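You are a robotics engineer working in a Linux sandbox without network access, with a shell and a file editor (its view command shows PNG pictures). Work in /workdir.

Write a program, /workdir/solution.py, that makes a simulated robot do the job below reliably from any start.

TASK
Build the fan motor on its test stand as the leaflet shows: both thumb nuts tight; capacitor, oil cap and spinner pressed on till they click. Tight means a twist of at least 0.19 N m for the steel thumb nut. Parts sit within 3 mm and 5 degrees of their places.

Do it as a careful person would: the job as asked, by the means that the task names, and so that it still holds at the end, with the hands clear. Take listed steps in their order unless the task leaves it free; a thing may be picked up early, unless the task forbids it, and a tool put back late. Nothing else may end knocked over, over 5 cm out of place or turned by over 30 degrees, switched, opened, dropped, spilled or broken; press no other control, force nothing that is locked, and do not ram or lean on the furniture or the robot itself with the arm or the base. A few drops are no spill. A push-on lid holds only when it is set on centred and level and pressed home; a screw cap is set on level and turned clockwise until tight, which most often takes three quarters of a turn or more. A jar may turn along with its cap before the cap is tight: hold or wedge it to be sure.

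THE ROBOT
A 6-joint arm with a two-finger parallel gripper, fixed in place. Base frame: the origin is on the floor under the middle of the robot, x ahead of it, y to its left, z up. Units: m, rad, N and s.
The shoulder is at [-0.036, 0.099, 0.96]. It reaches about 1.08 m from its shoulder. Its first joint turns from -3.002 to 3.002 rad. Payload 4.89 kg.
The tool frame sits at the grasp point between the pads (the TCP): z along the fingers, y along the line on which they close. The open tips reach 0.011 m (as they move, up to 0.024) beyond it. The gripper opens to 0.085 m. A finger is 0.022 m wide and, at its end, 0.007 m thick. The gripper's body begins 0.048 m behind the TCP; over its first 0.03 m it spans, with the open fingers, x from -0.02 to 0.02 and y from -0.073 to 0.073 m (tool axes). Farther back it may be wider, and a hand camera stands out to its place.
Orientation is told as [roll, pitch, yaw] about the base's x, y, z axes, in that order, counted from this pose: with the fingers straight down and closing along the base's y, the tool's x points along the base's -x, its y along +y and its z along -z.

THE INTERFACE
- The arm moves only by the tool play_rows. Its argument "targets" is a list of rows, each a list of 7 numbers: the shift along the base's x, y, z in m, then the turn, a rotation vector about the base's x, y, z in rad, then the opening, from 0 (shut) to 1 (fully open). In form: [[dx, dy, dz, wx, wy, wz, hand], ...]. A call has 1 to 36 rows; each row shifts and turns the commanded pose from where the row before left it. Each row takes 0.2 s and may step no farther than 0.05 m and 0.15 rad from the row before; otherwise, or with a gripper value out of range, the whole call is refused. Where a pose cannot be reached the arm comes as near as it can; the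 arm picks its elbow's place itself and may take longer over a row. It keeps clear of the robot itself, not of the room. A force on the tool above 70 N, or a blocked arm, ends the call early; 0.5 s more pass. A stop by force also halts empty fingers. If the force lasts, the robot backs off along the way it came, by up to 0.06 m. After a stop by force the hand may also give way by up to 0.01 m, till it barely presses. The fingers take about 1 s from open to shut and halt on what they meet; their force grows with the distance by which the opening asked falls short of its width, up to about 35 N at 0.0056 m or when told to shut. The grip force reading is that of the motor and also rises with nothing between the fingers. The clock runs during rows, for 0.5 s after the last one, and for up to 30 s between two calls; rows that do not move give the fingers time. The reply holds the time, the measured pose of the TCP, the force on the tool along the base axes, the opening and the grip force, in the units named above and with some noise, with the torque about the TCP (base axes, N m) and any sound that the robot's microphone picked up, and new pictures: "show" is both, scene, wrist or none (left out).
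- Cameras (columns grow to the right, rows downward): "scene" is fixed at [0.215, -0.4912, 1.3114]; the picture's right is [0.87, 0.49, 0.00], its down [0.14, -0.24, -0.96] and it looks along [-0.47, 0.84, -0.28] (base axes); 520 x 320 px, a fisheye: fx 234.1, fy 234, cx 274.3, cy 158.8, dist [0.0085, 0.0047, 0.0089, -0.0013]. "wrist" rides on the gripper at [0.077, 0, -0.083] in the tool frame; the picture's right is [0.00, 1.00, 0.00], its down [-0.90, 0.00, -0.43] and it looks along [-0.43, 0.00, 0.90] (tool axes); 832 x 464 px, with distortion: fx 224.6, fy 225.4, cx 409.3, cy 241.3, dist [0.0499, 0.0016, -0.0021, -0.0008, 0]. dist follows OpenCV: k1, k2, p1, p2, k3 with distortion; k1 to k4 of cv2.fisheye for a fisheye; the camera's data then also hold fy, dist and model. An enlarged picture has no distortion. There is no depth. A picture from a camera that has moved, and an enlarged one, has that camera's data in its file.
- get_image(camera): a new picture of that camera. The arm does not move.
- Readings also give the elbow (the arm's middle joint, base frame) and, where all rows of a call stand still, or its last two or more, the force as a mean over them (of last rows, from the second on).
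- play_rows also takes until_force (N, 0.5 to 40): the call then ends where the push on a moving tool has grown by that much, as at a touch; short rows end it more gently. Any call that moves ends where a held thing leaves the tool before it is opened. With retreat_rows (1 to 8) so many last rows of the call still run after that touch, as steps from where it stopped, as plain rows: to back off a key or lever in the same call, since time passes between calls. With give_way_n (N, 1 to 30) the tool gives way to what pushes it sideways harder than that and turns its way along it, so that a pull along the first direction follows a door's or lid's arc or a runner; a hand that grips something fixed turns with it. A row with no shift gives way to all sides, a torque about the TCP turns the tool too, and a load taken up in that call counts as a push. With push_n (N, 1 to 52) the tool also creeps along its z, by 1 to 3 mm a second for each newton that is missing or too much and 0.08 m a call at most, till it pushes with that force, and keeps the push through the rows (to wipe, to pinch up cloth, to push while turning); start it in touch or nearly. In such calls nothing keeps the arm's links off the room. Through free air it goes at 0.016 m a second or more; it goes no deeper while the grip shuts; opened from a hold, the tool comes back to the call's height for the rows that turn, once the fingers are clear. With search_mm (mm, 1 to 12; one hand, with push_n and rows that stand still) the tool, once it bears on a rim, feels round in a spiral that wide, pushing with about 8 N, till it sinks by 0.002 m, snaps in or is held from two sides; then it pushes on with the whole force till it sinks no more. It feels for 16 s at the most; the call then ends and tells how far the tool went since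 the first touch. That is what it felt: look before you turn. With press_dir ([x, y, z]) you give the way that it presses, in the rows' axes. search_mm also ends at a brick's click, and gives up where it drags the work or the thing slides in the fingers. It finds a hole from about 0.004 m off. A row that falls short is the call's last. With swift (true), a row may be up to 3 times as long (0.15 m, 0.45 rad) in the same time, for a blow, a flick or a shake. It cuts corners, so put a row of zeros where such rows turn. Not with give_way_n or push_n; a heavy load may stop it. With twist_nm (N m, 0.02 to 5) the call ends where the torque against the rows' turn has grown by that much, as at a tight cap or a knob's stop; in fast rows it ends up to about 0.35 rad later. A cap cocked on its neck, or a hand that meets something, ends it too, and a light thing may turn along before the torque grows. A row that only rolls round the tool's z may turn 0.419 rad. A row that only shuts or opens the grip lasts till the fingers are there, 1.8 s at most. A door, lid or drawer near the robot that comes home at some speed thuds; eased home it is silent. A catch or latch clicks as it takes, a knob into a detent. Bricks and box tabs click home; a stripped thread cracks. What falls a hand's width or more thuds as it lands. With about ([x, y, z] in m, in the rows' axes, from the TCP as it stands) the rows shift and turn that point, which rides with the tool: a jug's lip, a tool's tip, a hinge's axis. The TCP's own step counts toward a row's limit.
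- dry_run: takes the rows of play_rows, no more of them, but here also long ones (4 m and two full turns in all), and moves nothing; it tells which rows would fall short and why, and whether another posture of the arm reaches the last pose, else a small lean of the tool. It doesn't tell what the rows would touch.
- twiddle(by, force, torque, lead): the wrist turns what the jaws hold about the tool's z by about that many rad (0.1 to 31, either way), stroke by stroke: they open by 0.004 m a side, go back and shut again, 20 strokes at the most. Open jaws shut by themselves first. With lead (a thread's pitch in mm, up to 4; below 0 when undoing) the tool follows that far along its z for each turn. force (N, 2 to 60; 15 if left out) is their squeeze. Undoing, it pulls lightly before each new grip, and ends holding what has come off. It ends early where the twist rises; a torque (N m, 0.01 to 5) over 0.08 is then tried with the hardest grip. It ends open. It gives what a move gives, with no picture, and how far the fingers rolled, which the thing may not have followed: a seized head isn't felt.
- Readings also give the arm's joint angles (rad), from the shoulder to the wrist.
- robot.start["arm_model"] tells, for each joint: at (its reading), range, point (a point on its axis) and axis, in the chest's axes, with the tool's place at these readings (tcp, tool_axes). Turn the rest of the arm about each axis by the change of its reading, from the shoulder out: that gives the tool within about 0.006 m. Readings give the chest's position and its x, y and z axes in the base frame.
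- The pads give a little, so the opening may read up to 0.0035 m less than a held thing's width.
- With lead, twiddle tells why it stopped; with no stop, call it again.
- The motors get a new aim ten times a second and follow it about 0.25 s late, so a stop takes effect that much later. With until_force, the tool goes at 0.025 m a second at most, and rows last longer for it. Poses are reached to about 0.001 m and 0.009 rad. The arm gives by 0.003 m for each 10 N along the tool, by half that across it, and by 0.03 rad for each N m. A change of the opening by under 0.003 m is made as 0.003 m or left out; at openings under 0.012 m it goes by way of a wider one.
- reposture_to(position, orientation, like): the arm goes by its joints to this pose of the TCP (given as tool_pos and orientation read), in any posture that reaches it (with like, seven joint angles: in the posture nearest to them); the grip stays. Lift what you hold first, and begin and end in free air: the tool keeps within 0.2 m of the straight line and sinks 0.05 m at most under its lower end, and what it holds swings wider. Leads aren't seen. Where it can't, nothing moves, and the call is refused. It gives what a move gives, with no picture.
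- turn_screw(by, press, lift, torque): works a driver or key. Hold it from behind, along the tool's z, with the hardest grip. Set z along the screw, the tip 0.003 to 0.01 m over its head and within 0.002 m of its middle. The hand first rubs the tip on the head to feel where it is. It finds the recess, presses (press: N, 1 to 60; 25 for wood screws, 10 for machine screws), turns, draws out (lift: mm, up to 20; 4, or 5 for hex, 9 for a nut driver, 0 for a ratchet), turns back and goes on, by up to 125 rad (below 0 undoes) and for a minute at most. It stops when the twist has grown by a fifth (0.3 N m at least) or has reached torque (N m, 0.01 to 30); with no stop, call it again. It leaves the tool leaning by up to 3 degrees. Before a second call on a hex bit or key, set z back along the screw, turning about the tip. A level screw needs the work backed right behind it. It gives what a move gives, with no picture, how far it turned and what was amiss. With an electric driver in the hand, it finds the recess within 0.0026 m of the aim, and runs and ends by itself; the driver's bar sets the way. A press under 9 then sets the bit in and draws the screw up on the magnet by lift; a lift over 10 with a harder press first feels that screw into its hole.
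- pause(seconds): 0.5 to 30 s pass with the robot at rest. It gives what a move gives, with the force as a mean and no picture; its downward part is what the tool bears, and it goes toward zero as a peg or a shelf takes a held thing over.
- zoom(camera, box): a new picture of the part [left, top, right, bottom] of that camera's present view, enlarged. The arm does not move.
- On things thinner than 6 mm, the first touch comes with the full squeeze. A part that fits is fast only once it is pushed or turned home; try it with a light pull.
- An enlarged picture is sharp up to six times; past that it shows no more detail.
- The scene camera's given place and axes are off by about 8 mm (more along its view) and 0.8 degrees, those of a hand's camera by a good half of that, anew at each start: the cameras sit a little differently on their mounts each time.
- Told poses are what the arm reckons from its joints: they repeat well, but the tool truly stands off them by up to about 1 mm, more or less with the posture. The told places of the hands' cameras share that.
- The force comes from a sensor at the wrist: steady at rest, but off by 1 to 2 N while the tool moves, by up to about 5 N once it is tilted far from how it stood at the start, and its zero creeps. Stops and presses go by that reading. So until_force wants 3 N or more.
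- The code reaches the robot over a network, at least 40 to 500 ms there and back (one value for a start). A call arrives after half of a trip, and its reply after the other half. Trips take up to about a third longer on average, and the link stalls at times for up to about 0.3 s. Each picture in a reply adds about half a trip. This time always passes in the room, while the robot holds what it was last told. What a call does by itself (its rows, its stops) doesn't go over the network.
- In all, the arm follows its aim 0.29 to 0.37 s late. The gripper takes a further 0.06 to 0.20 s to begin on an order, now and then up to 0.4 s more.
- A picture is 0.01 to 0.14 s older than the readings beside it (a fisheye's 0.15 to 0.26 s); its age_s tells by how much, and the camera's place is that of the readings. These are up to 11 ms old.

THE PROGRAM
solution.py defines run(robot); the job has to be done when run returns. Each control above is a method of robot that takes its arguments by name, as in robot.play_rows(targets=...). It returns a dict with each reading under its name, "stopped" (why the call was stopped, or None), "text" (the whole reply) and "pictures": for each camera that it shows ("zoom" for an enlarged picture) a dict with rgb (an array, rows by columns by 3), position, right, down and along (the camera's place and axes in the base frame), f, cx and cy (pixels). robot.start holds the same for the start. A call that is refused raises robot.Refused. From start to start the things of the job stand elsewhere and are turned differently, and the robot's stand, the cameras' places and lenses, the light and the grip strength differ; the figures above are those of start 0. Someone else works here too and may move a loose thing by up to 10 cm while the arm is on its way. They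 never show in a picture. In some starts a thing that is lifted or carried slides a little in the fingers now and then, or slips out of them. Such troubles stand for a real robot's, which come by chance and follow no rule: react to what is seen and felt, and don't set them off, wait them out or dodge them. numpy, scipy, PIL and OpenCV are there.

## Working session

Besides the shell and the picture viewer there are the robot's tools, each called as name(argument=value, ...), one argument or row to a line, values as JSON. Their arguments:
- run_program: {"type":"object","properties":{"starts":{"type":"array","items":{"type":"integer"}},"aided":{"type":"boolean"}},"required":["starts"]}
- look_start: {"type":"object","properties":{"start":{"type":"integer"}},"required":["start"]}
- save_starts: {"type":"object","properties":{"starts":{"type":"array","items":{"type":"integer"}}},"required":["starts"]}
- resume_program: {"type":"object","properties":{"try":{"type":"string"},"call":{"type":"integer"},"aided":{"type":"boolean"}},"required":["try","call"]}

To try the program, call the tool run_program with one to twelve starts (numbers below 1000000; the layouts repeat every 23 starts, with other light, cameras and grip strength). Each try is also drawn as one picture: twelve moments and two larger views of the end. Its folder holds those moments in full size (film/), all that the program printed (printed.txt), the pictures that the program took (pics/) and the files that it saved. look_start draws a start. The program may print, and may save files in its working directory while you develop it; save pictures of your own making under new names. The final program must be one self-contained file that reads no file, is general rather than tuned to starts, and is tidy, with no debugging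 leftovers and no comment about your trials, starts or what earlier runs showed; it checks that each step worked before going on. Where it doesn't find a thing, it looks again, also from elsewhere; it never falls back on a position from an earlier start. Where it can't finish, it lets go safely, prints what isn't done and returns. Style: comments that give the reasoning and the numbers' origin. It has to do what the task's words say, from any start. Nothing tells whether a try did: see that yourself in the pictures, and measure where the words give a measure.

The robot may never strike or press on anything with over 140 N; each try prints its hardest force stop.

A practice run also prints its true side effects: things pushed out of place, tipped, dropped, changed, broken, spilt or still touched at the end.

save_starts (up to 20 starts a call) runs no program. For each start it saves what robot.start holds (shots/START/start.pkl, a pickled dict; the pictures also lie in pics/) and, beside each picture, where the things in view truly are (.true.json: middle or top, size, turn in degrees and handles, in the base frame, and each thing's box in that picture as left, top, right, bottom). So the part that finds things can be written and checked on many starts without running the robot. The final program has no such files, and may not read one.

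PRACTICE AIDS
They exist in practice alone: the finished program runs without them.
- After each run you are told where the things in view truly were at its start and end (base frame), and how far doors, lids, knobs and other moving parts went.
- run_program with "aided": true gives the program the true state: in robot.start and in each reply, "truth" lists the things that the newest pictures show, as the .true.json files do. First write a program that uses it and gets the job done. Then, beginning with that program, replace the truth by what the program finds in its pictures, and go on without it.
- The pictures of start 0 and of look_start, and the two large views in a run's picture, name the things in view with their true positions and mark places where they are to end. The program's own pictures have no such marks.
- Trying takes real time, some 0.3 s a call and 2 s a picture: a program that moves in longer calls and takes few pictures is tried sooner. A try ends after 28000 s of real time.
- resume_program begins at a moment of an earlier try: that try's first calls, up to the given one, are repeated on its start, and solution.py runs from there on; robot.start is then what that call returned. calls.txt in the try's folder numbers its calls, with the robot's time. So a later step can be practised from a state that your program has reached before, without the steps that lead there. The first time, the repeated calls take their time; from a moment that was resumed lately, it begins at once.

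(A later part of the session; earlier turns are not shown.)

```bash
cd /workdir && ./tr.sh 023_start1 | cut -c1-200 | tail -90; cat tr.sh; cat dev/wrap.py
```

```text
 #50 survey bench 0.7607 cast [0.06 0.18]
 #52 measure_fingers -1.00
 #59 confirm rotor True s0.51 [678.14 552.34 780.1] tilt93.4 yaw-31.3 |[1.1 0.1 0.5] tilt 94 (est 93)
STEP 0 capacitor at call 65
 #71 confirm capacitor True s0.77 [531.04 772.91 772.53] tilt75.9 yaw-14.1
 #78 hold still- s0.78/0.78 moved [0.01 1.56 0.02] [-0.74 -0.44 0.91]
 #79 take c5.4 w26.0/25.6 ff39 phi48 pick29 place48 goal [64. -40. 13.5] tilt0.0 yaw30.0 last look s0.81
 #83 hold still0.39 s0.68/0.70 moved [0.22 -1.22 0.45] [0.77 0.24 -0.69]
 #87 t167 u3.5 [64.13 -39.89 22.94] F [0.4 -5.3 -3.4] Tz-0.61 w25.6 T9
 #88 t170 u3.5 [64.19 -39.68 15.94] F [0.9 -5.1 -1.8] Tz-0.56 w25.6 T14
 #89 t173 u12 [64.22 -39.55 15.91] F [0.7 -5.2 -1.4] Tz-0.60 w25.6 T9
 #90 t177 u30 [64.27 -39.33 14.48] F [-1.3 -4.8 26.] Tz-0.57 w25.6 heard: snap 
 #99 seat capacitor 0.5 s0.78 [63.85 -40.27 13.98] tilt0.5 yaw30.0
 #99 fit DONE capacitor t192 mem478
STEP 1 rubber mount at call 99
 #105 confirm rubber mount True s0.94 [389.79 838.63 769.36] tilt0.0 yaw-0.4 |[1.2 0.4 -0.4] tilt 0 (est 0)
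 #112 hold still- s0.49/0.49 moved [-0.04 1. -0.] [-0.58 -0.09 -1.18] |[0.2 0.6 -0.3] tilt 0 (est 0)
 #113 take c6.8 w18.0/16.4 ff12 phi25 pick25 place25 goal [-36. 0. 13.5] tilt0.0 yaw75.0 last look s0.87
 #133 seat rubber mount 0.1 s0.83 [-36.48 -0.55 13.64] tilt0.4 yaw75.0 |[1.4 0.5 -0.3] tilt 0 (est 0)
 #133 fit DONE rubber mount t283 mem478 cpu21
STEP 2 rubber mount at call 133
 #139 confirm rubber mount True s0.89 [232.28 718.32 769.37] tilt0.0 yaw0.4 |[0.8 0.7 -0.4] tilt 0 (est 0)
 #146 hold still- s0.62/0.62 moved [-0.09 1.76 0.04] [0.11 0.2 -0.35] |[1.2 0.7 -0.2] tilt 1 (est 0)
 #147 take c8.0 w18.0/15.6 ff9 phi25 pick25 place25 goal [36. -0. 13.5] tilt0.0 yaw45.0 last look s0.90
 #150 hold still0.17 s0.57/0.64 moved [-3.79 -1.29 1.47] [0.33 -15.64 -0.19] |[-1.8 0.3 2.8] tilt 1 (est 16)
 #154 t321 u3.5 [36.19 -4.24 102.43] F [0.8 -4.3 -1.3] Tz-0.44 w15.6 T11
 #155 t322 u3.5 [36.2 -4.38 102.43] F [0.8 -4.3 -1.6] Tz-0.43 w15.6 T4
 #156 t324 push_=1.6 [36.2 -4.48 102.32] F [1.4 -5.5 3.1] Tz-0.42 w15.6 
 #167 t344 push_=1.6 [34.37 -5.35 100.71] F [1.8 -6.5 -1.] Tz-0.48 w15.6  (x12)
 #168 t345 u3.5 [33.82 -5.35 100.73] F [1.2 -5.4 -2.1] Tz-0.49 w15.6 T4
 #169 t347 push_=1.6 [33.78 -5.36 100.61] F [1.6 -6.5 2.2] Tz-0.47 w15.6 
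 #180 t366 push_=1.6 [31.93 -4.92 99.41] F [2.2 -4.7 0.8] Tz-0.44 w15.6  (x12)
 #181 t368 u3.5 [31.68 -5.19 99.23] F [0.4 -4.3 -2.2] Tz-0.45 w15.6 T4
 #182 t370 push_=1.6 [31.3 -4.98 99.13] F [1.1 -5.9 2.4] Tz-0.44 w15.6 
 #196 t395 push_=1.6 [32.01 -6.08 98.79] F [-4.6 -5.2 4.7] Tz-0.45 w15.6  (x15)
 #198 t398 u3.5 [32.32 -5.98 98.82] F [0.9 -5. -1.1] Tz-0.49 w15.6 T3
 #199 t399 push_=1.6 [32.57 -6.15 98.74] F [-1.3 -5.2 0.3] Tz-0.49 w15.6 
 #220 t438 push_=1.6 [34.52 -6.85 98.39] F [-4.6 -7.1 4.6] Tz-0.48 w15.6  (x22)
 #222 t440 u3.5 [34.81 -6.85 98.42] F [0.8 -4.9 -1.2] Tz-0.52 w15.6 T3
 #223 t441 u3.5 [34.9 -6.84 98.53] F [0.4 -5.1 -1.8] Tz-0.52 w15.6 T3
 #224 t443 push_=1.6 [35.02 -6.77 98.45] F [-1. -5.4 2.1] Tz-0.51 w15.6 
 #245 t480 push_=1.6 [36.78 -7.53 98.59] F [-3.7 -6.1 1.8] Tz-0.45 w15.6  (x22)
 #262 seat rubber mount None s0.89 [36.72 -7.64 98.59] tilt1.2 yaw44.8 |[-5. -4.1 -85.3] tilt 180 (est 1)
 #268 confirm rubber mount False s0.89 [598.19 558.15 859.29] tilt1.2 yaw-3.4 |[-5. -4.1 -85.3] tilt 180 (est 1)
 #286 confirm rubber mount True s0.88 [591.75 553.15 774.34] tilt0.0 yaw-1.7 |[1.3 0.8 -0.3] tilt 180 (est 0)
 #286 seek rubber mount
 #286 fit raised Trouble('the rubber mount cannot be gripped where it lies')

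#!/bin/bash
# usage: tr.sh rundir [fromstep [tostep]]  (compact trace)
python3 - "$@" <<'PY'
import sys,re
L=open('/workdir/runs/%s/trace.txt'%sys.argv[1]).read().split('\n')
a=int(sys.argv[2]) if len(sys.argv)>2 else -1; b=int(sys.argv[3]) if len(sys.argv)>3 else 99
step=-1; out=[]
for l in L:
    if l.startswith('STEP'): step=int(l.split()[1])
    if not a<=step<=b or re.match(r'     [a-z]',l): continue
    l=re.sub(r' +',' ',l); l=re.sub(r'stopped in row (\d+): the force on the tool changed.*',r'T\1',l); l=re.sub(r'stopped in row (\d+): the torque grew.*',r'TWIST\1',l)
    l=re.sub(r' cpu\d$','',l).replace('[ ','[').replace(' ]',']').replace('until=','u').replace('| true d','|').replace('see_hold True','hold')
    if 'u3.5' in l and not re.search(r'T\d+$',l) or re.search(r'insert *$',l): continue
    if 'fit_stand' in l and float(l.split()[3][1:])>.5 and max(abs(float(v)) for v in l.split('[')[1].split(']')[0].split())<.7: continue
    if 'hold still0' in l and 's- ' in l and ('tilt' not in l or abs(float(l.split('tilt ')[1].split()[0])-float(l.split('est ')[1][:-1].split(')')[0]))<2.5): continue
    k='P' if 'push_' in l else 'W' if 'twist=' in l and 'TWIST' not in l else None
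    if k and len(out)>1 and out[-1][0]==k and out[-2][0]==k: out[-1]=(k,l,out[-1][2]+1)
    else: out.append((k,l,2))
for k,l,n in out: print(l[:170]+(' (x%d)'%n if n>2 else ''))
PY


# ---- dev tracing
import pickle as _pk, time as _tm, traceback as _tb, os as _os, resource as _rs
np.set_printoptions(precision=2, suppress=True, linewidth=220)
_LOG=[]; _T=open('trace.txt','w'); _B=[]; _N0=[0]; _TRUTH=[None]
_NAMES={'test stand':'test stand','capacitor':'capacitor','rubber mount':'mount','red bracket':'red rear','bearing':'sleeve bearing','felt ring':'felt ring','stator':'wound stator','rotor':'cage rotor','spacer':'spacer','silver bracket':'silver front','thumb nut':'thumb nut','oil cap':'oil cap','fan blade':'fan blade','spinner':'spinner'}
def _say(*a): print(*a,file=_T,flush=True)
def _n(): return len(_LOG)+_N0[0]
class _Rec:
    def __init__(s,r): s._r=r; s.start=r.start; s.Refused=r.Refused
    def __getattr__(s,name):
        def call(**kw):
            r=getattr(s._r,name)(**kw); c=dict(r)
            if c.get('pictures'): c['pictures']={k:{a:b for a,b in p.items() if a!='rgb'} for k,p in c['pictures'].items()}
            _LOG.append((name,kw,c)); o={k[:5]:round(v,2) for k,v in kw.items() if k not in('targets','box','camera','press_dir')}
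            if name=='zoom': _TRUTH[0]=r.get('truth')
            else:
                ex=[l[:60] for l in r['text'].split('\n') if l.startswith(('heard','the tool went'))]
                if o.get('until') in (3.5,12,30,40) or 'push_' in o or 'twist' in o or r['stopped'] or ex:
                    b=_B[0]; b.arm.reading,keep=r,b.arm.reading; P=b.arm.tool; b.arm.reading=keep
                    if b.work.stand: P=inv(b.work.stand.pose)@P@(b.carrier.held if b.carrier.held is not None else shift(z=.0244))
                    _say('    #%d t%.0f'%(_n(),r['clock']),*['%s=%g'%kv for kv in o.items()],P[:3,3]/MM,'F',np.array(r['force']),'Tz%.2f w%.1f'%(r['wrist_torque'][2],r['width']/MM),*ex,(r['stopped'] or '')[:70])
            return r
        return call
def _pz(T,S=None):
    if S is not None: T=inv(S)@T
    return '%s tilt%.1f yaw%.1f'%(T[:3,3]/MM,angle(T[:3,2],UP)/DEG,np.arctan2(T[1,0],T[0,0])/DEG)
def _tr(kind,T):
    c=[t for t in _TRUTH[0] or [] if _NAMES[kind.name] in t['name']]
    if not c: return ''
    m=at(T,kind.shape.middle); t=min(c,key=lambda t:np.linalg.norm(t['centre']-m))
    return '| true d%s tilt %s (est %.0f)'%(np.round((t['centre']-m)/MM,1),t.get('tilt'),angle(T[:3,2],UP)/DEG)
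def _hook(cls,name,after):
    f=getattr(cls,name)
    def g(s,*a,**k):
        t=_tm.process_time(); pre=getattr(s,'held',None); pre=None if pre is None else pre.copy(); n=len(_FE)
        try: r=f(s,*a,**k)
        except Exception as e: _say('  #%d %s raised %r'%(_n(),name,e)); raise
        _say('  #%d %s %s cpu%.0f'%(_n(),name,after(s,a,r,pre,_FE[n:]),_tm.process_time()-t)); return r
    setattr(cls,name,g)
_FE=[]; _fe=fit_edges; _ST=[]; _st=stillness
def fit_edges(*a,**k):
    r=_fe(*a,**k); _FE.append(r[1]); return r
def stillness(*a):
    r=_st(*a); _ST.append(r); return r
_hook(Workplace,'survey',lambda s,a,r,p,f:'bench %.4f cast %s\n'%(s.bench,s.cast)+'\n'.join('     %s s%.2f %s'%(t.kind.name,t.support,_pz(t.pose)) for t in s.things))
_hook(Workplace,'measure_fingers',lambda s,a,r,p,f:'%.2f'%(s.finger_offset/MM))
_hook(Workplace,'confirm',lambda s,a,r,p,f:'%s %s s%.2f %s %s'%(a[0].kind.name,r,a[0].support,_pz(a[0].pose),_tr(a[0].kind,a[0].pose)))
_hook(Workplace,'seek',lambda s,a,r,p,f:a[0].name)
_hook(Workplace,'fit_stand',lambda s,a,r,p,f:'v%d s%.2f %s'%(len(a[0]),r[1],_pz(r[0],s.stand.pose)))
_hook(Workplace,'fit_rotor',lambda s,a,r,p,f:'tip %s s%.2f %s'%(at(inv(s.stand.pose)@r.pose,.12*UP)/MM,r.support,_tr(ROTOR,r.pose)))
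_hook(Carrier,'take',lambda s,a,r,p,f:'c%.1f w%.1f/%.1f ff%.0f phi%.0f pick%.0f place%.0f goal %s last look s%.2f'%(a[1].cost,a[1].grip.width/MM,s.arm.width/MM,s.arm.reading['finger_force'],angle(s.held[:3,2],-UP)/DEG,angle(a[1].pick[:3,2],-UP)/DEG,angle(a[1].place[:3,2],-UP)/DEG,_pz(a[1].goal,s.work.stand.pose),f[0]))
_hook(Carrier,'see_hold',lambda s,a,r,p,f:'%s still%s s%s moved %s %s %s'%(r,'%.2f'%_ST.pop() if _ST else '-','%.2f/%.2f'%(f[0],max(f)) if f else '-',(at(s.held,s.thing.kind.shape.middle)-at(p,s.thing.kind.shape.middle))/MM,rotvec(s.held[:3,:3]@p[:3,:3].T)/DEG,_tr(s.thing.kind,s.part)))
_hook(Carrier,'set_down',lambda s,a,r,p,f:_pz(s.thing.pose))
_hook(Builder,'seat',lambda s,a,r,p,f:'%s %s s%.2f %s %s'%(a[0].kind.name,None if r is None else '%.1f'%(r/MM),a[0].support,_pz(a[0].pose,s.work.stand.pose),_tr(a[0].kind,a[0].pose)))
_hook(Builder,'stroke',lambda s,a,r,p,f:'%d deg, lean %.0f'%(7.5*len(r)-7.5,angle(r[0][:3,2],-UP)/DEG))
_hook(Builder,'insert',lambda s,a,r,p,f:'')
_hook(Builder,'screw',lambda s,a,r,p,f:r)
_hook(Builder,'press',lambda s,a,r,p,f:'')
_hook(Builder,'fit',lambda s,a,r,p,f:'DONE %s t%.0f mem%d'%(a[0].kind.name,s.arm.reading['clock'],_rs.getrusage(0).ru_maxrss/1e3))
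_KINDS={k.name:k for k in (STAND,*BOARDS,*(k for k,_ in KIT))}
_fit=Builder.fit
def _f(s,step):
    w=s.work; k=STEPS.index(step); _say('STEP %d %s at call %d'%(k,step.kind.name,_n()))
    if k==0 or not _os.path.exists('ground.pkl'):
        g=w.ground; _pk.dump((g.level,g.grid.__dict__,g.bare,g.top),open('ground.pkl','wb'))
    _pk.dump(dict(call=_n(),step=k,opening=s.arm.opening,things=[(t.kind.name,t.pose,t.support,t.fitted) for t in w.things],
        work={a:getattr(w,a) for a in('camera','mount_error','bench','finger_offset','cast')},lens=dict(w.lens,rgb=w.lens['rgb'].shape)),open('state%d.pkl'%k,'wb'))
    return _fit(s,step)
Builder.fit=_f
_init=Builder.__init__
def _i(s,r): _init(s,r); _B.append(s)
Builder.__init__=_i
def _restore(robot,d,k):
    st=_pk.load(open(f'{d}/state{k}.pkl','rb')); robot.start=dict(robot.start,pictures={'wrist':dict(st['lens'],rgb=np.zeros(st['lens']['rgb'],np.uint8))})
    b=Builder(robot); w=b.work; w.__dict__.update(st['work']); b.arm.opening=st['opening']; _N0[0]=st['call']
    for nm,T,su,fi in st['things']: t=Thing(_KINDS[nm],T,su); t.fitted=fi; w.things.append(t)
    w.stand=w.things[0]; g=w.ground=Ground.__new__(Ground); g.grid=Grid.__new__(Grid)
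    g.level,g.grid.__dict__,g.bare,g.top=_pk.load(open(f'{d}/ground.pkl','rb'))
    return b
_run=run
def run(robot):
    try:
        if robot.start['clock']>1:
            d,k,*last=open('/workdir/dev/resume.txt').read().split(); b=_restore(_Rec(robot),'/workdir/runs/'+d,int(k))
            try:
                for step in STEPS[int(k):int(last[0])+1 if last else None]: b.fit(step)
            except (Trouble,Mishap) as e: print('stopped',e)
            b.withdraw()
        else: _run(_Rec(robot))
    except Exception: _say(_tb.format_exc()); raise
    finally: _pk.dump((dict(robot.start),_LOG),open('log.pkl','wb'))
```

```bash
cd /workdir && cat src/40_shape.py; cat dev/st.py; cat dev/rl.py
```

```text
# -------------------------------------------------------------------- shapes

def circle(r, z, x=0.0, count=48):
    return np.array([x, 0, z]) + r * heading(np.arange(count + 1) * 2 * np.pi / count)


def octagon(length, width, chamfer=0.0):
    a, b = length / 2, width / 2
    half = [(a, chamfer - b), (a, b - chamfer), (a - chamfer, b), (chamfer - a, b)]
    half = np.array(half if chamfer else half[:2])
    return np.vstack([half, -half])


def beads(line, spacing, least=1):
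    """Evenly spaced points along a polyline, and the stretch of line that each stands for."""
    run = np.r_[0, np.cumsum(np.linalg.norm(np.diff(line, axis=0), axis=1))]
    marks = np.linspace(0, run[-1], 2 * max(int(np.ceil(run[-1] / spacing)), least) + 1)
    points = np.stack([np.interp(marks, run, line[:, k]) for k in range(3)], -1)
    return points[1::2], np.diff(points[::2], axis=0)


class Shape:
    """A thing as upright tubes (x, y, radius, low, high), convex blocks (outline, low, high),
    a dome (radius, low, high) and further lines that show on it; given in mm, kept in m."""

    def __init__(self, tubes=(), blocks=(), dome=None, lines=(), sheets=()):
        self.tubes = np.reshape(tubes, (-1, 5)) * MM
        self.blocks = [(outline * MM, low * MM, high * MM) for outline, low, high in blocks]
        self.dome = None if dome is None else np.array(dome) * MM
        self.sheets = [sheet * MM for sheet in sheets]
        lines = [line * MM for line in lines] + self.sheets
        for x, y, r, low, high in self.tubes:
            lines += [circle(r, z) + [x, y, 0] for z in ((low,) if dome else (low, high))]
        for outline, low, high in self.blocks:
            for a, b in zip(outline, np.roll(outline, -1, 0)):
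                corners = np.array([[*a, low], [*b, low], [*b, high], [*a, high]])
                lines += [corners[:2], corners[1:3], corners[2:]]
        self.skin, self.sparse = self.cover(2 * MM), self.cover(4 * MM)
        low, high = self.skin.min(0), self.skin.max(0)
        self.height, self.middle = high[2], (low + high) / 2
        self.radius = np.linalg.norm(self.skin - self.middle, axis=1).max()
        self.spacing = np.clip(self.radius / 9, 1.2 * MM, 4 * MM)
        marks = [beads(line, self.spacing, min(len(line) // 3, 16)) for line in lines]
        self.points, self.along = map(np.vstack, zip(*marks))
        self.axes = [beads(np.array([[x, y, low], [x, y, high]]), self.spacing)
                     for x, y, _, low, high in self.tubes]

    def cover(self, spacing):
        """Points all over the surface."""
        def hull(rim, low, high):
            rings = [rim * [1, 1, 0] + z * UP for z in
                     np.linspace(low, high, int((high - low) / spacing) + 2)]
            return [beads(ring, spacing)[0] for ring in rings] + lid(rings[0]) + lid(rings[-1])

        def lid(rim):
            middle = rim[:-1].mean(0)
            count = int(np.linalg.norm(rim - middle, axis=1).max() / spacing) + 1
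            return [beads(middle + (rim - middle) * k / count, spacing)[0]
                    for k in range(1, count + 1)]

        points = [ring for sheet in self.sheets for ring in lid(sheet)]
        for x, y, r, low, high in self.tubes:
            points += hull(circle(r, 0) + [x, y, 0], low, high)
        for outline, low, high in self.blocks:
            points += hull(np.pad(np.vstack([outline, outline[:1]]), ((0, 0), (0, 1))), low, high)
        if self.dome is not None:
            r, low, high = self.dome
            points += [beads(circle(r * np.cos(a), low + (high - low) * np.sin(a)), spacing)[0]
                       for a in np.linspace(0.2, 1.5, 7)]
        return np.vstack(points)

    def edges(self, eye):
        """Points and stretches of the edges seen from an eye; hidden ones have no length."""
        eye = eye[..., None, :]
        lead = eye.shape[:-2]
        points, along = [self.points], [self.along]
        for (x, y, r, _, _), (up, stretch) in zip(self.tubes, self.axes):
            dx, dy = eye[..., 0] - x, eye[..., 1] - y
            graze = np.arccos(np.minimum(r / np.hypot(dx, dy), 1))
            points += [up + r * heading(np.arctan2(dy, dx) + side * graze) for side in (-1, 1)]
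            along += [stretch] * 2
        if self.dome is not None:
            r, low, high = self.dome
            size = np.array([r, r, high - low])
            sight = (eye - low * UP) / size
            far = np.linalg.norm(sight, axis=-1, keepdims=True)
            axes = np.swapaxes(frame(sight[..., 0, :], np.array([0.6, 0.8, 0.01])), -1, -2)
            rim, stretch = (v @ axes * np.sqrt(1 - far ** -2) for v in beads(circle(1, 0), 0.13))
            rim = rim + sight / far ** 2
            points.append(rim * size + low * UP)
            along.append(stretch * size * (rim[..., 2:] > 0))
        points, along = (np.concatenate([np.broadcast_to(p, lead + p.shape[-2:]) for p in part], -2)
                         for part in (points, along))
        return points, along * ~self.hides(points, eye)[..., None]

    def contains(self, points, grow):
        """Whether each point lies within the tubes and blocks, grown by so much."""
        z, inside = points[..., 2], np.zeros(points.shape[:-1], bool)
        for x, y, r, low, high in self.tubes:
            inside |= (np.hypot(points[..., 0] - x, points[..., 1] - y) < r + grow) & (
                z > low - grow) & (z < high + grow)
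        for outline, low, high in self.blocks:
            normals = unit(np.roll(outline, -1, 0) - outline)[:, ::-1] * [1, -1]
            inside |= (points[..., :2] @ normals.T < dot(outline, normals) + grow).all(-1) & (
                z > low - grow) & (z < high + grow)
        return inside

    def hides(self, points, eye, skin=0.15 * MM):
        """Whether the line from each point to the eye runs through the shape."""
        x, y, z = np.moveaxis(points, -1, 0)
        dx, dy, dz = np.moveaxis(eye - points, -1, 0) + 1e-9
        hidden = np.zeros(dx.shape, bool)

        def crosses(low, high, enter, leave):
            a, b = (low + skin - z) / dz, (high - skin - z) / dz
            return (np.maximum(np.maximum(np.minimum(a, b), enter), 0)
                    < np.minimum(np.minimum(np.maximum(a, b), leave), 1))

        for cx, cy, r, low, high in self.tubes:
            a, b = dx * dx + dy * dy, (x - cx) * dx + (y - cy) * dy
            half = np.sqrt(np.maximum(b * b - a * ((x - cx) ** 2 + (y - cy) ** 2 - (r - skin) ** 2), 0))
            hidden |= crosses(low, high, (-b - half) / a, (-b + half) / a)
        for outline, low, high in self.blocks:
            enter, leave = 0.0, 1.0
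            for corner, (ey, ex) in zip(outline, unit(np.roll(outline, -1, 0) - outline) * [-1, 1]):
                rate = dx * ex + dy * ey
                t = ((corner[0] - x) * ex + (corner[1] - y) * ey - skin) / rate
                enter = np.maximum(enter, np.where(rate < 0, t, 0))
                leave = np.minimum(leave, np.where(rate > 0, t, 1))
            hidden |= crosses(low, high, enter, leave)
        return hidden


def hidden(view, points, screens):
    """Which points the fingers or some (shape, pose) pairs hide in a view."""
    return np.any([np.zeros(len(points), bool)] + [
        shape.hides(apply(inv(T), points), at(inv(T), view.eye)) for shape, T in (*screens, *view.screens)], 0)


def visible_edges(view, shape, T, screens=()):
    """The edges that a view shows, in the shape's own frame."""
    points, along = shape.edges(at(inv(T), view.eye))
    shown = along.any(1) & view.shows(view.project(apply(T, points)), -10)
    if shown.any():
        shown[shown] = ~hidden(view, apply(T, points[shown]), screens)
    return points[shown], along[shown]


def outline_in(view, T, points, along):
    """Edges in a view: their points, pixels, normals and lengths in pixels."""
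    pixels = view.project(apply(T, points))
    run = (view.project(apply(T, points + 0.01 * along)) - pixels) * 100
    length = np.linalg.norm(run, axis=-1) * view.shows(pixels)
    return apply(T, points), pixels, unit(run[..., ::-1] * [-1, 1]), length


def nearest_edge(view, pixels, normals, reach):
    """Along each normal: how many pixels off the likeliest edge lies, and how clear it is (0..1)."""
    offsets = np.arange(-reach - 2, reach + 3.0)
    line = pixels[:, None] + offsets[:, None] * normals[:, None]
    left, middle, right = (sample(view.tone, line + k * normals[:, None, ::-1] * [-1, 1])
                           for k in (-2, 0, 2))
    tone = (left + middle + right) / 3
    across = np.linalg.norm(tone[:, 3:-1] - tone[:, 1:-3], axis=2)
    along = np.linalg.norm((right - left)[:, 2:-2], axis=2) / 2
    # Grain makes steps of up to 0.025; an edge more than some 25 degrees askew is another one.
    clear = np.clip((across - 0.025) / 0.1, 0, 1) * np.clip(2.5 - 4 * along / (across + 1e-6), 0, 1)
    # The edge's place is read on the plain scale; the logarithm would draw it to the dark side.
    slope = np.linalg.norm(np.exp(tone[:, 2:]) - np.exp(tone[:, :-2]), axis=2)
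    clear *= (slope[:, 1:-1] >= slope[:, :-2]) & (slope[:, 1:-1] > slope[:, 2:])
    best = (clear * np.exp(-(offsets[2:-2] / reach) ** 2)).argmax(1)
    rows = np.arange(len(best))
    fine = peak_offset(*(slope[rows, best + k] for k in range(3)))
    return best - reach + np.clip(fine, -0.5, 0.5), clear[rows, best]


def fit_edges(shape, T, views, reach=3 * MM, stiffness=None, screens=(), rounds=7):
    """Draws a pose onto the edges in the views; returns it with the edges' support.

    stiffness holds the pose to its start: one over the expected error, for three shifts and
    three turns in the base frame. screens are (shape, pose) pairs that may hide it.
    The support is the share of its edges that the views bear out.
    """
    hold = np.diag([1 / 0.03] * 3 + [1 / 0.5] * 3) if stiffness is None else stiffness
    hold = hold.T @ hold
    moved = np.zeros(6)
    for k, band in enumerate(np.r_[np.geomspace(reach, 0.5 * MM, rounds - 1), 0.5 * MM]):
        if k % 4 == 0:
            edges = [visible_edges(view, shape, T, screens) for view in views]
        centre = at(T, shape.middle)
        terms, found, total = [], 0.0, 0.0
        for view, shown in zip(views, edges):
            if len(shown[0]) < 8:
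                continue
            outline = outline_in(view, T, *shown)
            points, pixels, normals, length = (v[outline[3] > 0.3] for v in outline)
            if len(points) < 8:
                continue
            scale = view.scale(centre)
            width = max(band * scale, 2.0)
            off, clear = nearest_edge(view, pixels, normals, int(np.ceil(width)))
            flat = (pixels - view.centre) / view.f
            pull = np.c_[normals, -dot(normals, flat)] @ view.pose[:3, :3].T * view.scale(points)[:, None]
            terms.append((np.c_[pull, np.cross(points - centre, pull)], off, clear * length, width, scale))
            found += np.sum(length / scale * clear * np.exp(-(off / (0.6 * width)) ** 2))
            total += np.sum(length / scale)
        step = np.zeros(6)
        for _ in range(4):
            H, g = hold.copy(), -hold @ moved
            for J, off, weight, width, scale in terms:
                # Each edge point counts as good to 0.5 mm for each millimetre of its length.
                w = weight / (1 + ((off - J @ step) / (0.35 * width)) ** 2) / scale ** 3 / (0.5 * MM) ** 2 / MM
                H += (J.T * w) @ J
                g += (J.T * w) @ off
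            step = np.linalg.solve(H, g)
        moved += step
        T = pose(turn(step[3:]), centre + step[:3]) @ shift(*-centre) @ T
    # A few stray edges must not vouch for a thing that is all but hidden.
    return T, found / max(total, 0.035 * len(views))


def play_of(shape, T, pivot, shifts, turns):
    """The stiffness for fit_edges of a pose that may be off by these shifts, and by these
    rotation vectors about a pivot, and hardly in any other way."""
    lever = at(T, shape.middle) - pivot
    moves = np.array([[*s, 0, 0, 0] for s in shifts] + [[*np.cross(t, lever), *t] for t in turns])
    return np.linalg.inv(np.linalg.cholesky(moves.T @ moves + np.diag([0.1 * MM] * 3 + [0.002] * 3) ** 2))


def edge_responses(view, centre, cell, half):
    """Around a point, at one pixel to the cell: how clearly an edge runs each of eight ways."""
    k = 1 / (cell * view.scale(centre))
    corner = view.project(centre) - half / k
    tone = cv2.GaussianBlur(view.tone, (0, 0), 0.4 / k) if k < 0.7 else view.tone
    tone = cv2.warpAffine(tone, k * np.c_[np.eye(2), -corner], (2 * half + 1,) * 2,
                          borderMode=cv2.BORDER_REPLICATE)
    gx, gy = (cv2.Sobel(tone, cv2.CV_32F, *d) / 4 for d in ((1, 0), (0, 1)))
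    xx, xy, yy = dot(gx, gx), dot(gx, gy), dot(gy, gy)
    clear = np.clip((np.sqrt(xx + yy) - 0.04) / 0.14, 0, 1)
    maps = []
    for c, s, _ in heading(np.arange(8) * np.pi / 8):
        share = (c * c * xx + 2 * c * s * xy + s * s * yy) / (xx + yy + 1e-9)
        found = np.float32(clear * share ** 6)
        maps.append(0.4 * found + 0.6 * cv2.dilate(found, np.ones((3, 3))))
    return np.uint8(255 * np.array(maps)), corner, k


def scan(shape, turns, core, centre, span, views, keep=4):
    """Tries a shape in all these turns, with its core anywhere within span of a centre."""
    cell = np.clip(shape.radius / 18, 0.8 * MM, 3 * MM)
    steps = int(np.ceil(span / cell))
    offsets = cell * np.mgrid[(slice(-steps, steps + 1),) * 3].reshape(3, -1).T
    offsets = offsets[np.linalg.norm(offsets, axis=1) <= 1.05 * steps * cell]
    poses = pose(turns, centre - turns @ core)
    scores = np.zeros((len(poses), len(offsets)), np.float32)
    reach = steps + 2
    for view in views:
        half = int(1.3 * (shape.radius + np.linalg.norm(core - shape.middle)) / cell) + reach
        maps, corner, k = edge_responses(view, centre, cell, half)
        patches = np.lib.stride_tricks.sliding_window_view(maps, (2 * reach + 1,) * 2, (1, 2))
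        moves = (view.project(centre + offsets) - view.project(centre)) * k
        du, dv = np.clip(np.rint(moves).astype(int) + reach, 0, 2 * reach).T
        for first in range(0, len(poses), 200):
            lot = poses[first:first + 200]
            _, pixels, normals, length = outline_in(view, lot, *shape.edges(at(inv(lot), view.eye)))
            # Each outline is thinned to 64 points, evenly by length.
            run = np.cumsum(length, axis=1)
            picks = (run[:, None] < run[:, -1:, None] * (np.arange(64)[:, None] + 0.5) / 64).sum(2)
            pixels, normals = (np.take_along_axis(v, picks[..., None], 1) for v in (pixels, normals))
            way = np.rint(np.arctan2(normals[..., 1], normals[..., 0]) * 8 / np.pi).astype(int) % 8
            u, v = np.clip(np.rint((pixels - corner) * k).astype(int) - reach, 0, 2 * (half - reach)).T
            share = patches[way, v.T, u.T].sum(1, dtype=np.uint16)[:, dv, du] / (64 * 255)
            scores[first:first + 200] += (share - 0.25) * np.sqrt(run[:, -1:] * k)
    place, best = scores.argmax(1), scores.max(1)
    poses[:, :3, 3] += offsets[place]
    probes = apply(poses, shape.middle + shape.radius * np.array([[0, 0, 0], [1, 0, 0], [0, 0, 1]]))
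    chosen = []
    while len(chosen) < keep and np.isfinite(best).any():
        chosen.append(best.argmax())
        best[np.linalg.norm(probes - probes[chosen[-1]], axis=2).max(1) < 0.4 * shape.radius] = -np.inf
    return poses[chosen]


from draw import *
import rl
def state(d,k):
    st=pickle.load(open(f'/workdir/runs/{d}/state{k}.pkl','rb'))
    st['things']=[Thing(BYNAME[a],T,s) for a,T,s,f in st['things']]; return st
_c={}
def view(d,n,st):
    if d not in _c: _c[d]=rl.log(d)
    s,L,F=_c[d]; z=L[n-1][2]; r=dict([c[2] for c in L[:n] if c[0]!='zoom'][-1],pictures=z['pictures'],truth=z.get('truth'))
    tool=pose(Rotation.from_euler("xyz",r["orientation"]).as_matrix()@np.diag([-1.,1,-1]),r["tool_pos"]); gap=round(r['width']/MM)
    v=View(dict(r['pictures']['zoom'],rgb=rl.pic(F,n)),st['work']['mount_error'],[(hand_of(gap,gap).fingers,tool)]); v.tool=tool; v.truth=r.get('truth'); v.width=r['width']
    return v
def crop(v,items,c,r,size=600,scr=()):
    k=size/2/(r*v.scale(c)); o=v.project(c)-size/2/k
    im=cv2.warpAffine(v.rgb,k*np.c_[np.eye(2),-o],(size,size),flags=cv2.INTER_CUBIC)
    for (shape,T),col in zip(items,[(0,255,0),(0,120,255),(255,0,255),(255,255,0)]*4):
        for p in (v.project(apply(T,visible_edges(v,shape,T,scr)[0]))-o)*k: cv2.circle(im,tuple(np.int32(p*16)),20,col,-1,cv2.LINE_AA,4)
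    return im
"""run logs"""
import pickle,glob,cv2,numpy as np
def log(d):
    st,L=pickle.load(open(f'/workdir/runs/{d}/log.pkl','rb'))
    files=sorted(glob.glob(f'/workdir/runs/{d}/pics/*_zoom.png'),key=lambda f:int(f.split('/')[-1].split('_')[0]))
    zs=[i for i,c in enumerate(L) if c[0]=='zoom']
    return st,L,{i+1:f for i,f in zip(zs,files[-len(zs):])}
def pic(F,n): return cv2.imread(F[n])[...,::-1].copy()
if __name__=='__main__':
    import sys; sys.path.insert(0,'/workdir/dev'); from mont import mont
    st,L,F=log(sys.argv[1]); ns=[int(a) for a in sys.argv[2:]]
    ims=[pic(F,n) for n in ns]; print([i.shape for i in ims])
    mont(ims,2 if len(ims)<=6 else 3,'/tmp/m.png',(760,424) if len(ims)<=6 else (560,312))
```

```bash
cd /workdir && export OMP_NUM_THREADS=1 && python3 dev/rl.py 023_start1 112 116 146 150; grep -n "hold" runs/023_start1/trace.txt | cut -c1-170
```

```text
[(461, 832, 3), (461, 832, 3), (461, 832, 3), (461, 832, 3)]
27:  #78 see_hold True still- s0.78/0.78 moved [0.01 1.56 0.02] [-0.74 -0.44  0.91]  cpu0
29:  #83 see_hold True still0.39 s0.68/0.70 moved [ 0.22 -1.22  0.45] [ 0.77  0.24 -0.69]  cpu1
41:  #112 see_hold True still- s0.49/0.49 moved [-0.04  1.   -0.  ] [-0.58 -0.09 -1.18] | true d[ 0.2  0.6 -0.3] tilt 0 (est 0) cpu0
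43:  #116 see_hold True still0.56 s- moved [0. 0. 0.] [0. 0. 0.] | true d[ 1.3  0.6 -0.8] tilt 1 (est 0) cpu0
56:  #146 see_hold True still- s0.62/0.62 moved [-0.09  1.76  0.04] [ 0.11  0.2  -0.35] | true d[ 1.2  0.7 -0.2] tilt 1 (est 0) cpu0
58:  #150 see_hold True still0.17 s0.57/0.64 moved [-3.79 -1.29  1.47] [  0.33 -15.64  -0.19] | true d[-1.8  0.3  2.8] tilt 1 (est 16) cpu0
```

View /tmp/m.png

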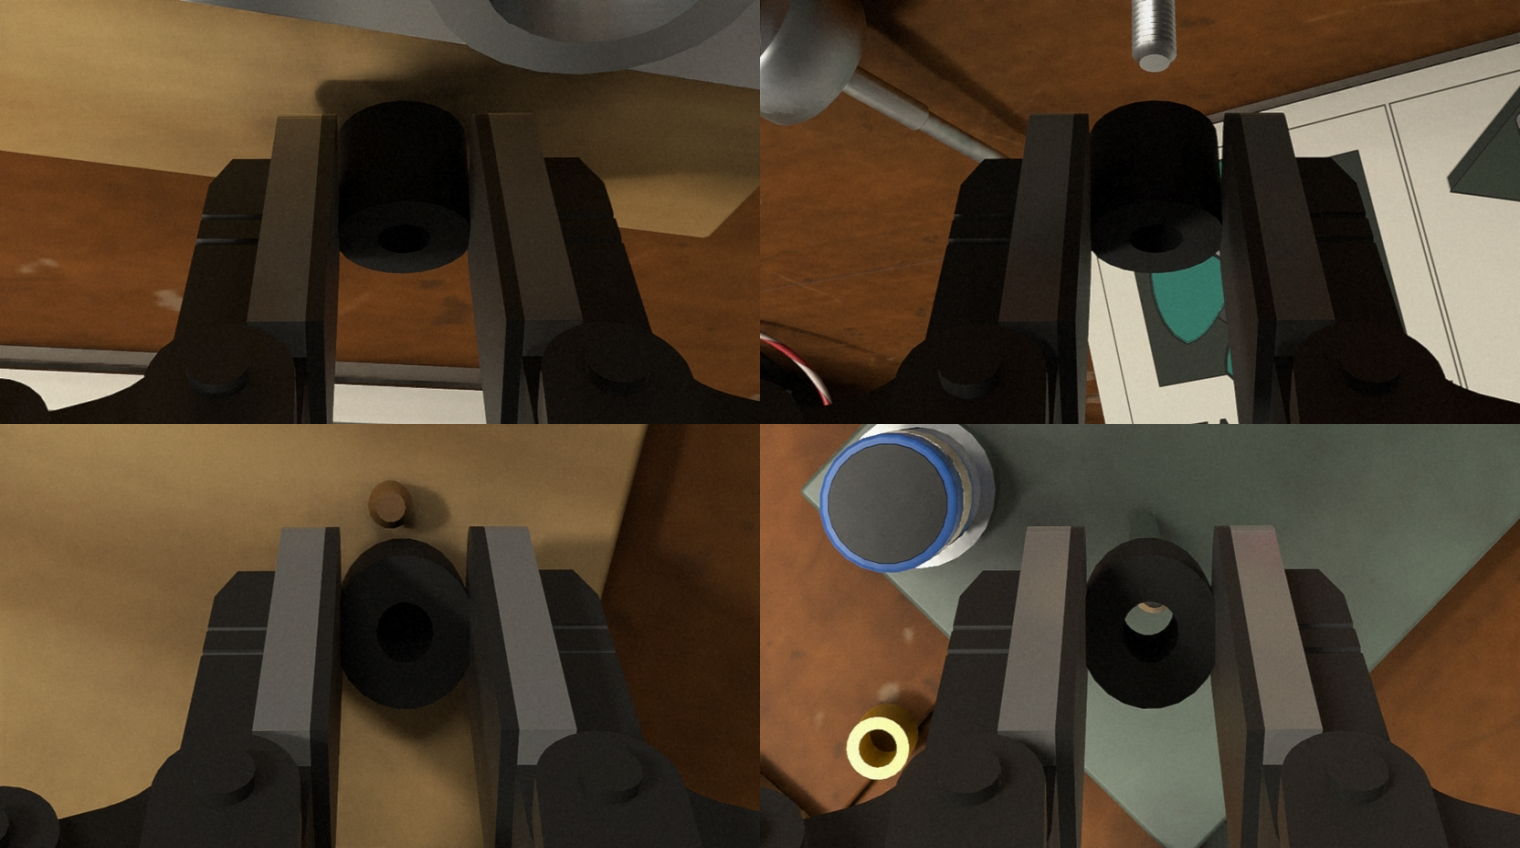

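```bash
cd /workdir && cat src/30_camera.py | sed -n 1,75p; grep -h "see_hold\|measure_f\| take " runs/023_start15/trace.txt | sed 's/  */ /g' | cut -c1-150
```

```text
# ---------------------------------------------------------------- the camera

def told_pose(picture):
    axes = np.array([picture["right"], picture["down"], picture["along"]]).T
    return pose(turn(rotvec(axes)), picture["position"])


class View:
    """One enlarged picture: a pinhole camera without distortion.

    screens are (shape, pose) pairs that stand before this view alone: the fingers.
    """

    def __init__(self, picture, mount_error, screens=()):
        self.rgb, self.f, self.screens = picture["rgb"], picture["f"], screens
        self.centre = np.array([picture["cx"], picture["cy"]])
        self.size = np.array(self.rgb.shape[1::-1])
        self.told = told_pose(picture)
        self.pose = self.told @ mount_error

    @property
    def eye(self):
        return self.pose[:3, 3]

    @cached_property
    def tone(self):
        """The smoothed picture on a near-logarithmic scale: edges count alike in shade and light."""
        return np.log(cv2.GaussianBlur(self.rgb.astype(np.float32), (0, 0), 0.9) + 40)

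    def project(self, points):
        q = (points - self.eye) @ self.pose[:3, :3]
        return q[..., :2] / np.maximum(q[..., 2:], 1e-3) * self.f + self.centre

    def shows(self, pixels, margin=2):
        return ((pixels > margin) & (pixels < self.size - 1 - margin)).all(-1)

    def ray(self, pixels):
        flat = (np.asarray(pixels, float) - self.centre) / self.f
        return unit(np.concatenate([flat, np.ones_like(flat[..., :1])], -1) @ self.pose[:3, :3].T)

    def on_level(self, pixels, z):
        ray = self.ray(pixels)
        return self.eye + ray * ((z - self.eye[2]) / ray[..., 2])[..., None]

    def scale(self, point):
        """Pixels per metre at a point."""
        return self.f / ((point - self.eye) @ self.pose[:3, 2])

    def from_above(self, image, grid, z, border=0):
        """An image of this view laid out on a grid at height z."""
        lens = np.array([[self.f, 0, self.centre[0]], [0, self.f, self.centre[1]], [0, 0, 1]])
        plane = np.diag([grid.cell, grid.cell, 0.0])
        plane[:, 2] = np.r_[grid.origin, z] - self.eye
        return cv2.warpPerspective(image, lens @ self.pose[:3, :3].T @ plane, grid.shape[::-1],
                                   flags=cv2.INTER_LINEAR | cv2.WARP_INVERSE_MAP,
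                                   borderValue=(border,) * 4)

    def footprint(self, z):
        return self.on_level(np.array([[0, 0], [1, 0], [1, 1], [0, 1]]) * self.size, z)[:, :2]


class Grid:
    """Square cells over a level rectangle; rows run along y."""

    def __init__(self, low, high, cell):
        self.origin, self.cell = np.array(low[:2], float), cell
        self.shape = tuple(int(n) for n in np.ceil((np.array(high[:2]) - self.origin) / cell)[::-1])

    def cells(self, points):
        return (np.asarray(points)[..., :2] - self.origin) / self.cell

    def points(self, cells, z):
        flat = self.origin + np.asarray(cells) * self.cell
        return np.concatenate([flat, np.full_like(flat[..., :1], z)], -1)

 #52 measure_fingers -0.55 cpu0
 #72 see_hold True still- s0.84/0.84 moved [-0.28 -0.33 0.32] [ 0.21 -0.46 -0.31] cpu0
 #73 take c6.8 w26.0/25.5 ff30 phi40 pick50 place40 goal [ 64. -40. 13.5] tilt0.0 yaw-120.0 last look s0.78 cpu0
 #77 see_hold True still0.50 s0.43/0.55 moved [-0.6 0.02 -0.12] [ 3.37 -9.08 0.28] cpu1
 #109 see_hold True still0.44 s0.45/0.84 moved [ 2.25 -0.12 2.55] [-1.12 18.68 -0.58] cpu0
 #127 see_hold True still- s0.81/0.81 moved [-0.34 -0.89 0.11] [-0.17 -0.43 0.09] cpu0
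 #128 take c0.5 w26.0/26.0 ff30 phi0 pick0 place0 goal [ 64. -40. 13.5] tilt0.0 yaw150.0 last look s0.88 cpu1
 #132 see_hold True still0.83 s- moved [0. 0. 0.] [0. 0. 0.] cpu0
 #160 see_hold True still- s0.72/0.72 moved [ 0.26 -0.15 0.22] [ 0.04 0.13 -0.1 ] | true d[ 0.3 0.9 -0.6] tilt 1 (est 0) cpu0
 #161 take c7.4 w18.0/16.5 ff7 phi32 pick32 place32 goal [-36. 0. 13.5] tilt0.0 yaw105.0 last look s0.95 cpu0
 #164 see_hold True still0.33 s0.68/0.78 moved [-1.51 0.23 1.57] [-0.22 0.66 0.19] | true d[-0.4 1. 1.4] tilt 1 (est 1) cpu0
 #196 see_hold True still- s0.70/0.70 moved [0.06 1.67 0.17] [ 0.74 -0.12 -1.45] | true d[ 0.6 1.1 -0.6] tilt 0 (est 0) cpu0
 #197 take c7.7 w18.0/16.5 ff7 phi25 pick25 place25 goal [36. -0. 13.5] tilt0.0 yaw150.0 last look s0.95 cpu0
 #201 see_hold True still0.22 s0.55/0.62 moved [-1.25 -2.23 0.71] [-0.21 -1.31 1.73] | true d[-0.3 1.1 0.4] tilt 0 (est 1) cpu0
 #234 see_hold True still- s0.75/0.75 moved [ 0.11 -0.66 -0.07] [0.03 0.04 0. ] | true d[ 0.3 1.5 -0.5] tilt 16 (est 16) cpu0
 #235 take c4.4 w36.0/36.1 ff30 phi6 pick13 place6 goal [ 0. 0. 27.5] tilt0.0 yaw180.0 last look s0.73 cpu1
 #271 see_hold True still- s0.83/0.83 moved [0.08 2.04 0.28] [-0.41 0.17 0.01] | true d[ 0.5 0.9 -0.7] tilt 0 (est 0) cpu0
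 #272 take c4.3 w36.0/36.1 ff30 phi6 pick6 place6 goal [ 0. 0. 27.5] tilt0.0 yaw180.0 last look s0.81 cpu0
 #276 see_hold True still0.38 s0.54/0.79 moved [ 1.39 -2.67 0.14] [0.28 0.07 0.02] | true d[ 0.3 1.2 -0.3] tilt 0 (est 0) cpu0
 #305 see_hold True still- s0.83/0.83 moved [-0.05 -0.17 -0.15] [-0.22 0.03 -0. ] | true d[ 0.5 0.2 -0.7] tilt 1 (est 0) cpu0
 #306 take c4.0 w15.6/15.7 ff30 phi0 pick0 place0 goal [ 0. 0. 33.2] tilt0.0 yaw180.0 last look s0.90 cpu0
 #310 see_hold True still0.88 s- moved [0. 0. 0.] [0. 0. 0.] | true d[ 0.3 0.2 -0.2] tilt 1 (est 0) cpu0
 #343 take raised Mishap('felt ring: the fingers did not close on it as they should')
 #357 see_hold True still- s0.68/0.68 moved [-0.17 0.62 0.16] [ 0.04 0.26 -0.92] | true d[ 0.3 0.5 -0. ] tilt 0 (est 0) cpu0
 #358 take c4.1 w28.0/25.5 ff5 phi0 pick0 place0 goal [-0. 0. 39.5] tilt0.0 yaw165.0 last look s0.89 cpu0
 #362 see_hold True still0.36 s0.65/0.66 moved [-0.4 -1.01 -0.02] [0.13 0.11 1.46] | true d[-0. 0.8 -0.6] tilt 0 (est 0) cpu1
 #395 see_hold True still- s0.63/0.63 moved [-0.15 1.56 -0.33] [ 0. -0.27 0.04] | true d[-0.4 1.5 -1.2] tilt 0 (est 0) cpu0
 #396 take c8.2 w58.0/58.0 ff29 phi32 pick32 place32 goal [ 0. 0. 45.] tilt0.0 yaw180.0 last look s0.53 cpu1
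 #400 see_hold True still0.39 s0.70/0.71 moved [ 0.12 -2.01 0.56] [ 0.13 0.12 -0.01] | true d[ 0.8 1.4 -0.7] tilt 1 (est 1) cpu1
 #432 see_hold True still- s0.53/0.53 moved [-0.47 -0.33 -0.19] [ 0.08 1.16 -0.13] | true d[-0.9 0.5 0.1] tilt 0 (est 1) cpu0
 #433 take c0.0 w5.4/5.9 ff29 phi1 pick0 place0 goal [ 0. 0. 29.5] tilt0.0 yaw180.0 last look s0.41 cpu1
 #437 see_hold True still0.89 s- moved [0. 0. 0.] [0. 0. 0.] | true d[-0.5 0. 0.4] tilt 1 (est 0) cpu0
 #465 see_hold True still- s0.87/0.87 moved [ 0.09 -0.6 0.11] [0.14 0.08 0.11] | true d[ 0.3 0.9 -0.3] tilt 0 (est 0) cpu0
 #466 take c6.9 w14.2/13.7 ff30 phi6 pick6 place6 goal [ 0. 0. 76.5] tilt0.0 yaw180.0 last look s0.93 cpu1
 #469 see_hold True still0.99 s- moved [0. 0. 0.] [0. 0. 0.] | true d[-0.4 0.4 -0.6] tilt 0 (est 0) cpu0
 #499 see_hold True still- s0.49/0.49 moved [-0.3 1.46 0.38] [ 1.24 -0.22 -0.12] | true d[ 1.1 0.4 -0.1] tilt 7 (est 7) cpu0
 #500 take c3.3 w36.0/36.1 ff30 phi25 pick18 place25 goal [ 0. -0. 69.5] tilt0.0 yaw180.0 last look s0.70 cpu0
 #504 see_hold True still0.24 s0.54/0.56 moved [ 0.06 -2.17 0.25] [ 0.81 -0.24 -0.22] | true d[-0.7 0.2 -0.4] tilt 2 (est 1) cpu0
 #539 see_hold True still- s0.89/0.89 moved [ 0.22 -0.49 0.05] [-0.08 -0.02 0.01] | true d[ 0.1 0.9 -1.2] tilt 0 (est 0) cpu0
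 #540 take c0.0 w25.0/24.9 ff30 phi0 pick0 place0 goal [-36. 0. 96.3] tilt0.0 yaw180.0 last look s0.85 cpu0
 #544 see_hold True still0.99 s- moved [0. 0. 0.] [0. 0. 0.] | true d[ 0.2 1. -1. ] tilt 0 (est 0) cpu0
 #694 see_hold True still- s0.80/0.80 moved [-0.16 -0.72 -0.21] [ 0.21 -0.08 -0.04] | true d[ 0.2 0.6 -0.4] tilt 0 (est 0) cpu0
 #695 take c0.0 w25.0/24.1 ff29 phi0 pick0 place0 goal [36. -0. 96.3] tilt0.0 yaw180.0 last look s0.85 cpu0
 #698 see_hold True still0.10 s0.72/0.73 moved [0.74 0.28 0.3 ] [ 0.13 -0.08 0.23] | true d[ 0.1 1. -0.4] tilt 0 (est 1) cpu0
 #848 see_hold True still- s0.75/0.75 moved [-0.15 0.36 -0.08] [-0.24 -0.1 -0.24] | true d[ 0.4 0.8 -0.8] tilt 1 (est 0) cpu0
 #849 take c6.5 w15.6/15.7 ff30 phi0 pick0 place0 goal [ 0. 0. 91.] tilt0.0 yaw165.0 last look s0.83 cpu0
 #852 see_hold True still0.15 s0.82/0.84 moved [-0.53 -0.32 -0.33] [-0.24 -0.13 0.22] | true d[ 0.3 0.3 -0.8] tilt 0 (est 0) cpu0
 #894 see_hold True still- s0.65/0.65 moved [-0.34 -0.14 0.05] [-0.05 0.22 -0.06] | true d[ 0. 1.3 -0.4] tilt 0 (est 0) cpu0
 #895 take c2.6 w28.0/25.5 ff6 phi0 pick0 place0 goal [ 0. 0. 97.] tilt0.0 yaw180.0 last look s0.90 cpu0
 #898 see_hold True still0.86 s- moved [0. 0. 0.] [0. 0. 0.] | true d[ 0.5 0.6 -1.3] tilt 0 (est 0) cpu0
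 #937 see_hold True still- s0.82/0.82 moved [ 0.17 -0.89 0.03] [ 0.19 -0. 0.13] | true d[ 0.3 0.8 -0.5] tilt 0 (est 0) cpu0
 #938 take c4.1 w34.3/33.3 ff30 phi0 pick0 place0 goal [ 0. 0. 90.3] tilt0.0 yaw-165.0 last look s0.89 cpu0
 #941 see_hold True still0.29 s0.78/0.78 moved [0.5 0.66 0.19] [ 0.15 -0.08 0.13] | true d[ 0.3 0.4 -0.2] tilt 0 (est 0) cpu1
 #969 see_hold True still- s0.65/0.65 moved [ 0.22 -0.55 -0.03] [0.05 0.59 0.38] | true d[ 0.1 0.7 -1.1] tilt 1 (est 1) cpu0
 #970 take c2.1 w30.0/28.8 ff30 phi7 pick6 place6 goal [ 0. 0. 111.2] tilt0.0 yaw180.0 last look s0.70 cpu1
 #973 see_hold True still0.26 s0.34/0.61 moved [1.14 0.86 5.92] [-0.56 -0.47 -0.42] | true d[-0. 0.4 0.2] tilt 1 (est 1) cpu1
 #1004 see_hold True still- s0.67/0.67 moved [ 0.09 -0.71 0.04] [ 0.09 0.02 -0.03] cpu0
 #1005 take c1.4 w22.0/21.6 ff30 phi0 pick0 place0 goal [ 0. -0. 141.] tilt0.0 yaw150.0 last look s0.83 cpu0
 #1008 see_hold True still0.26 s0.72/0.76 moved [-0.51 -0.21 -0.16] [ 0.02 -0.05 -0.18] cpu0
```

```bash
cd /workdir && export OMP_NUM_THREADS=1 && python3 dev/rl.py 023_start15 72 77 109 271 276 973; ./tr.sh 023_start15 0 0 | cut -c1-150
```

```text
[(461, 832, 3), (461, 832, 3), (461, 832, 3), (461, 832, 3), (461, 832, 3), (461, 832, 3)]
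STEP 0 capacitor at call 59
 #65 confirm capacitor True s0.64 [428.8 700.09 782.69] tilt89.4 yaw-56.5
 #72 hold still- s0.84/0.84 moved [-0.28 -0.33 0.32] [0.21 -0.46 -0.31]
 #73 take c6.8 w26.0/25.5 ff30 phi40 pick50 place40 goal [64. -40. 13.5] tilt0.0 yaw-120.0 last look s0.78
 #77 hold still0.50 s0.43/0.55 moved [-0.6 0.02 -0.12] [3.37 -9.08 0.28]
 #81 t157 u3.5 [63.59 -40. 23.62] F [-0.6 3.1 -2.] Tz-0.01 w25.5 T9
 #82 t159 u3.5 [63.59 -40. 23.62] F [-0.3 3.1 -1.9] Tz0.02 w25.5 T4
 #83 t160 push_=1.1 [63.92 -39.94 23.68] F [0.4 5.1 2.5] Tz-0.02 w25.5 
 #104 t200 push_=1.1 [66.54 -36.29 24.3] F [-3.2 3.1 0.9] Tz-0.07 w25.5  (x22)
 #105 insert raised Mishap('capacitor: it does not go on')
 #109 hold still0.44 s0.45/0.84 moved [2.25 -0.12 2.55] [-1.12 18.68 -0.58]
 #111 t218 u3.5 [49.54 506.95 1.23] F [-0.2 -1.1 2.3] Tz-0.04 w25.5 T13
 #113 set_down [839.84 207.72 761.86] tilt0.2 yaw-59.8
 #120 confirm capacitor True s0.81 [845.28 201.28 760.68] tilt0.0 yaw2.3
 #127 hold still- s0.81/0.81 moved [-0.34 -0.89 0.11] [-0.17 -0.43 0.09]
 #128 take c0.5 w26.0/26.0 ff30 phi0 pick0 place0 goal [64. -40. 13.5] tilt0.0 yaw150.0 last look s0.88
 #136 t265 u3.5 [63.51 -39.78 14.98] F [0.4 0.6 1.3] Tz0.01 w26.0 T19
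 #137 t267 u12 [63.24 -39.82 14.78] F [0.6 -0.4 12.3] Tz0.01 w26.0 
 #138 t271 u30 [63.4 -39.41 13.58] F [-4.1 -5.4 31.9] Tz-0.03 w26.0 heard: snap 
 #147 seat capacitor 0.8 s0.80 [64.11 -39.85 14.28] tilt0.3 yaw150.1
 #147 fit DONE capacitor t286 mem474
```

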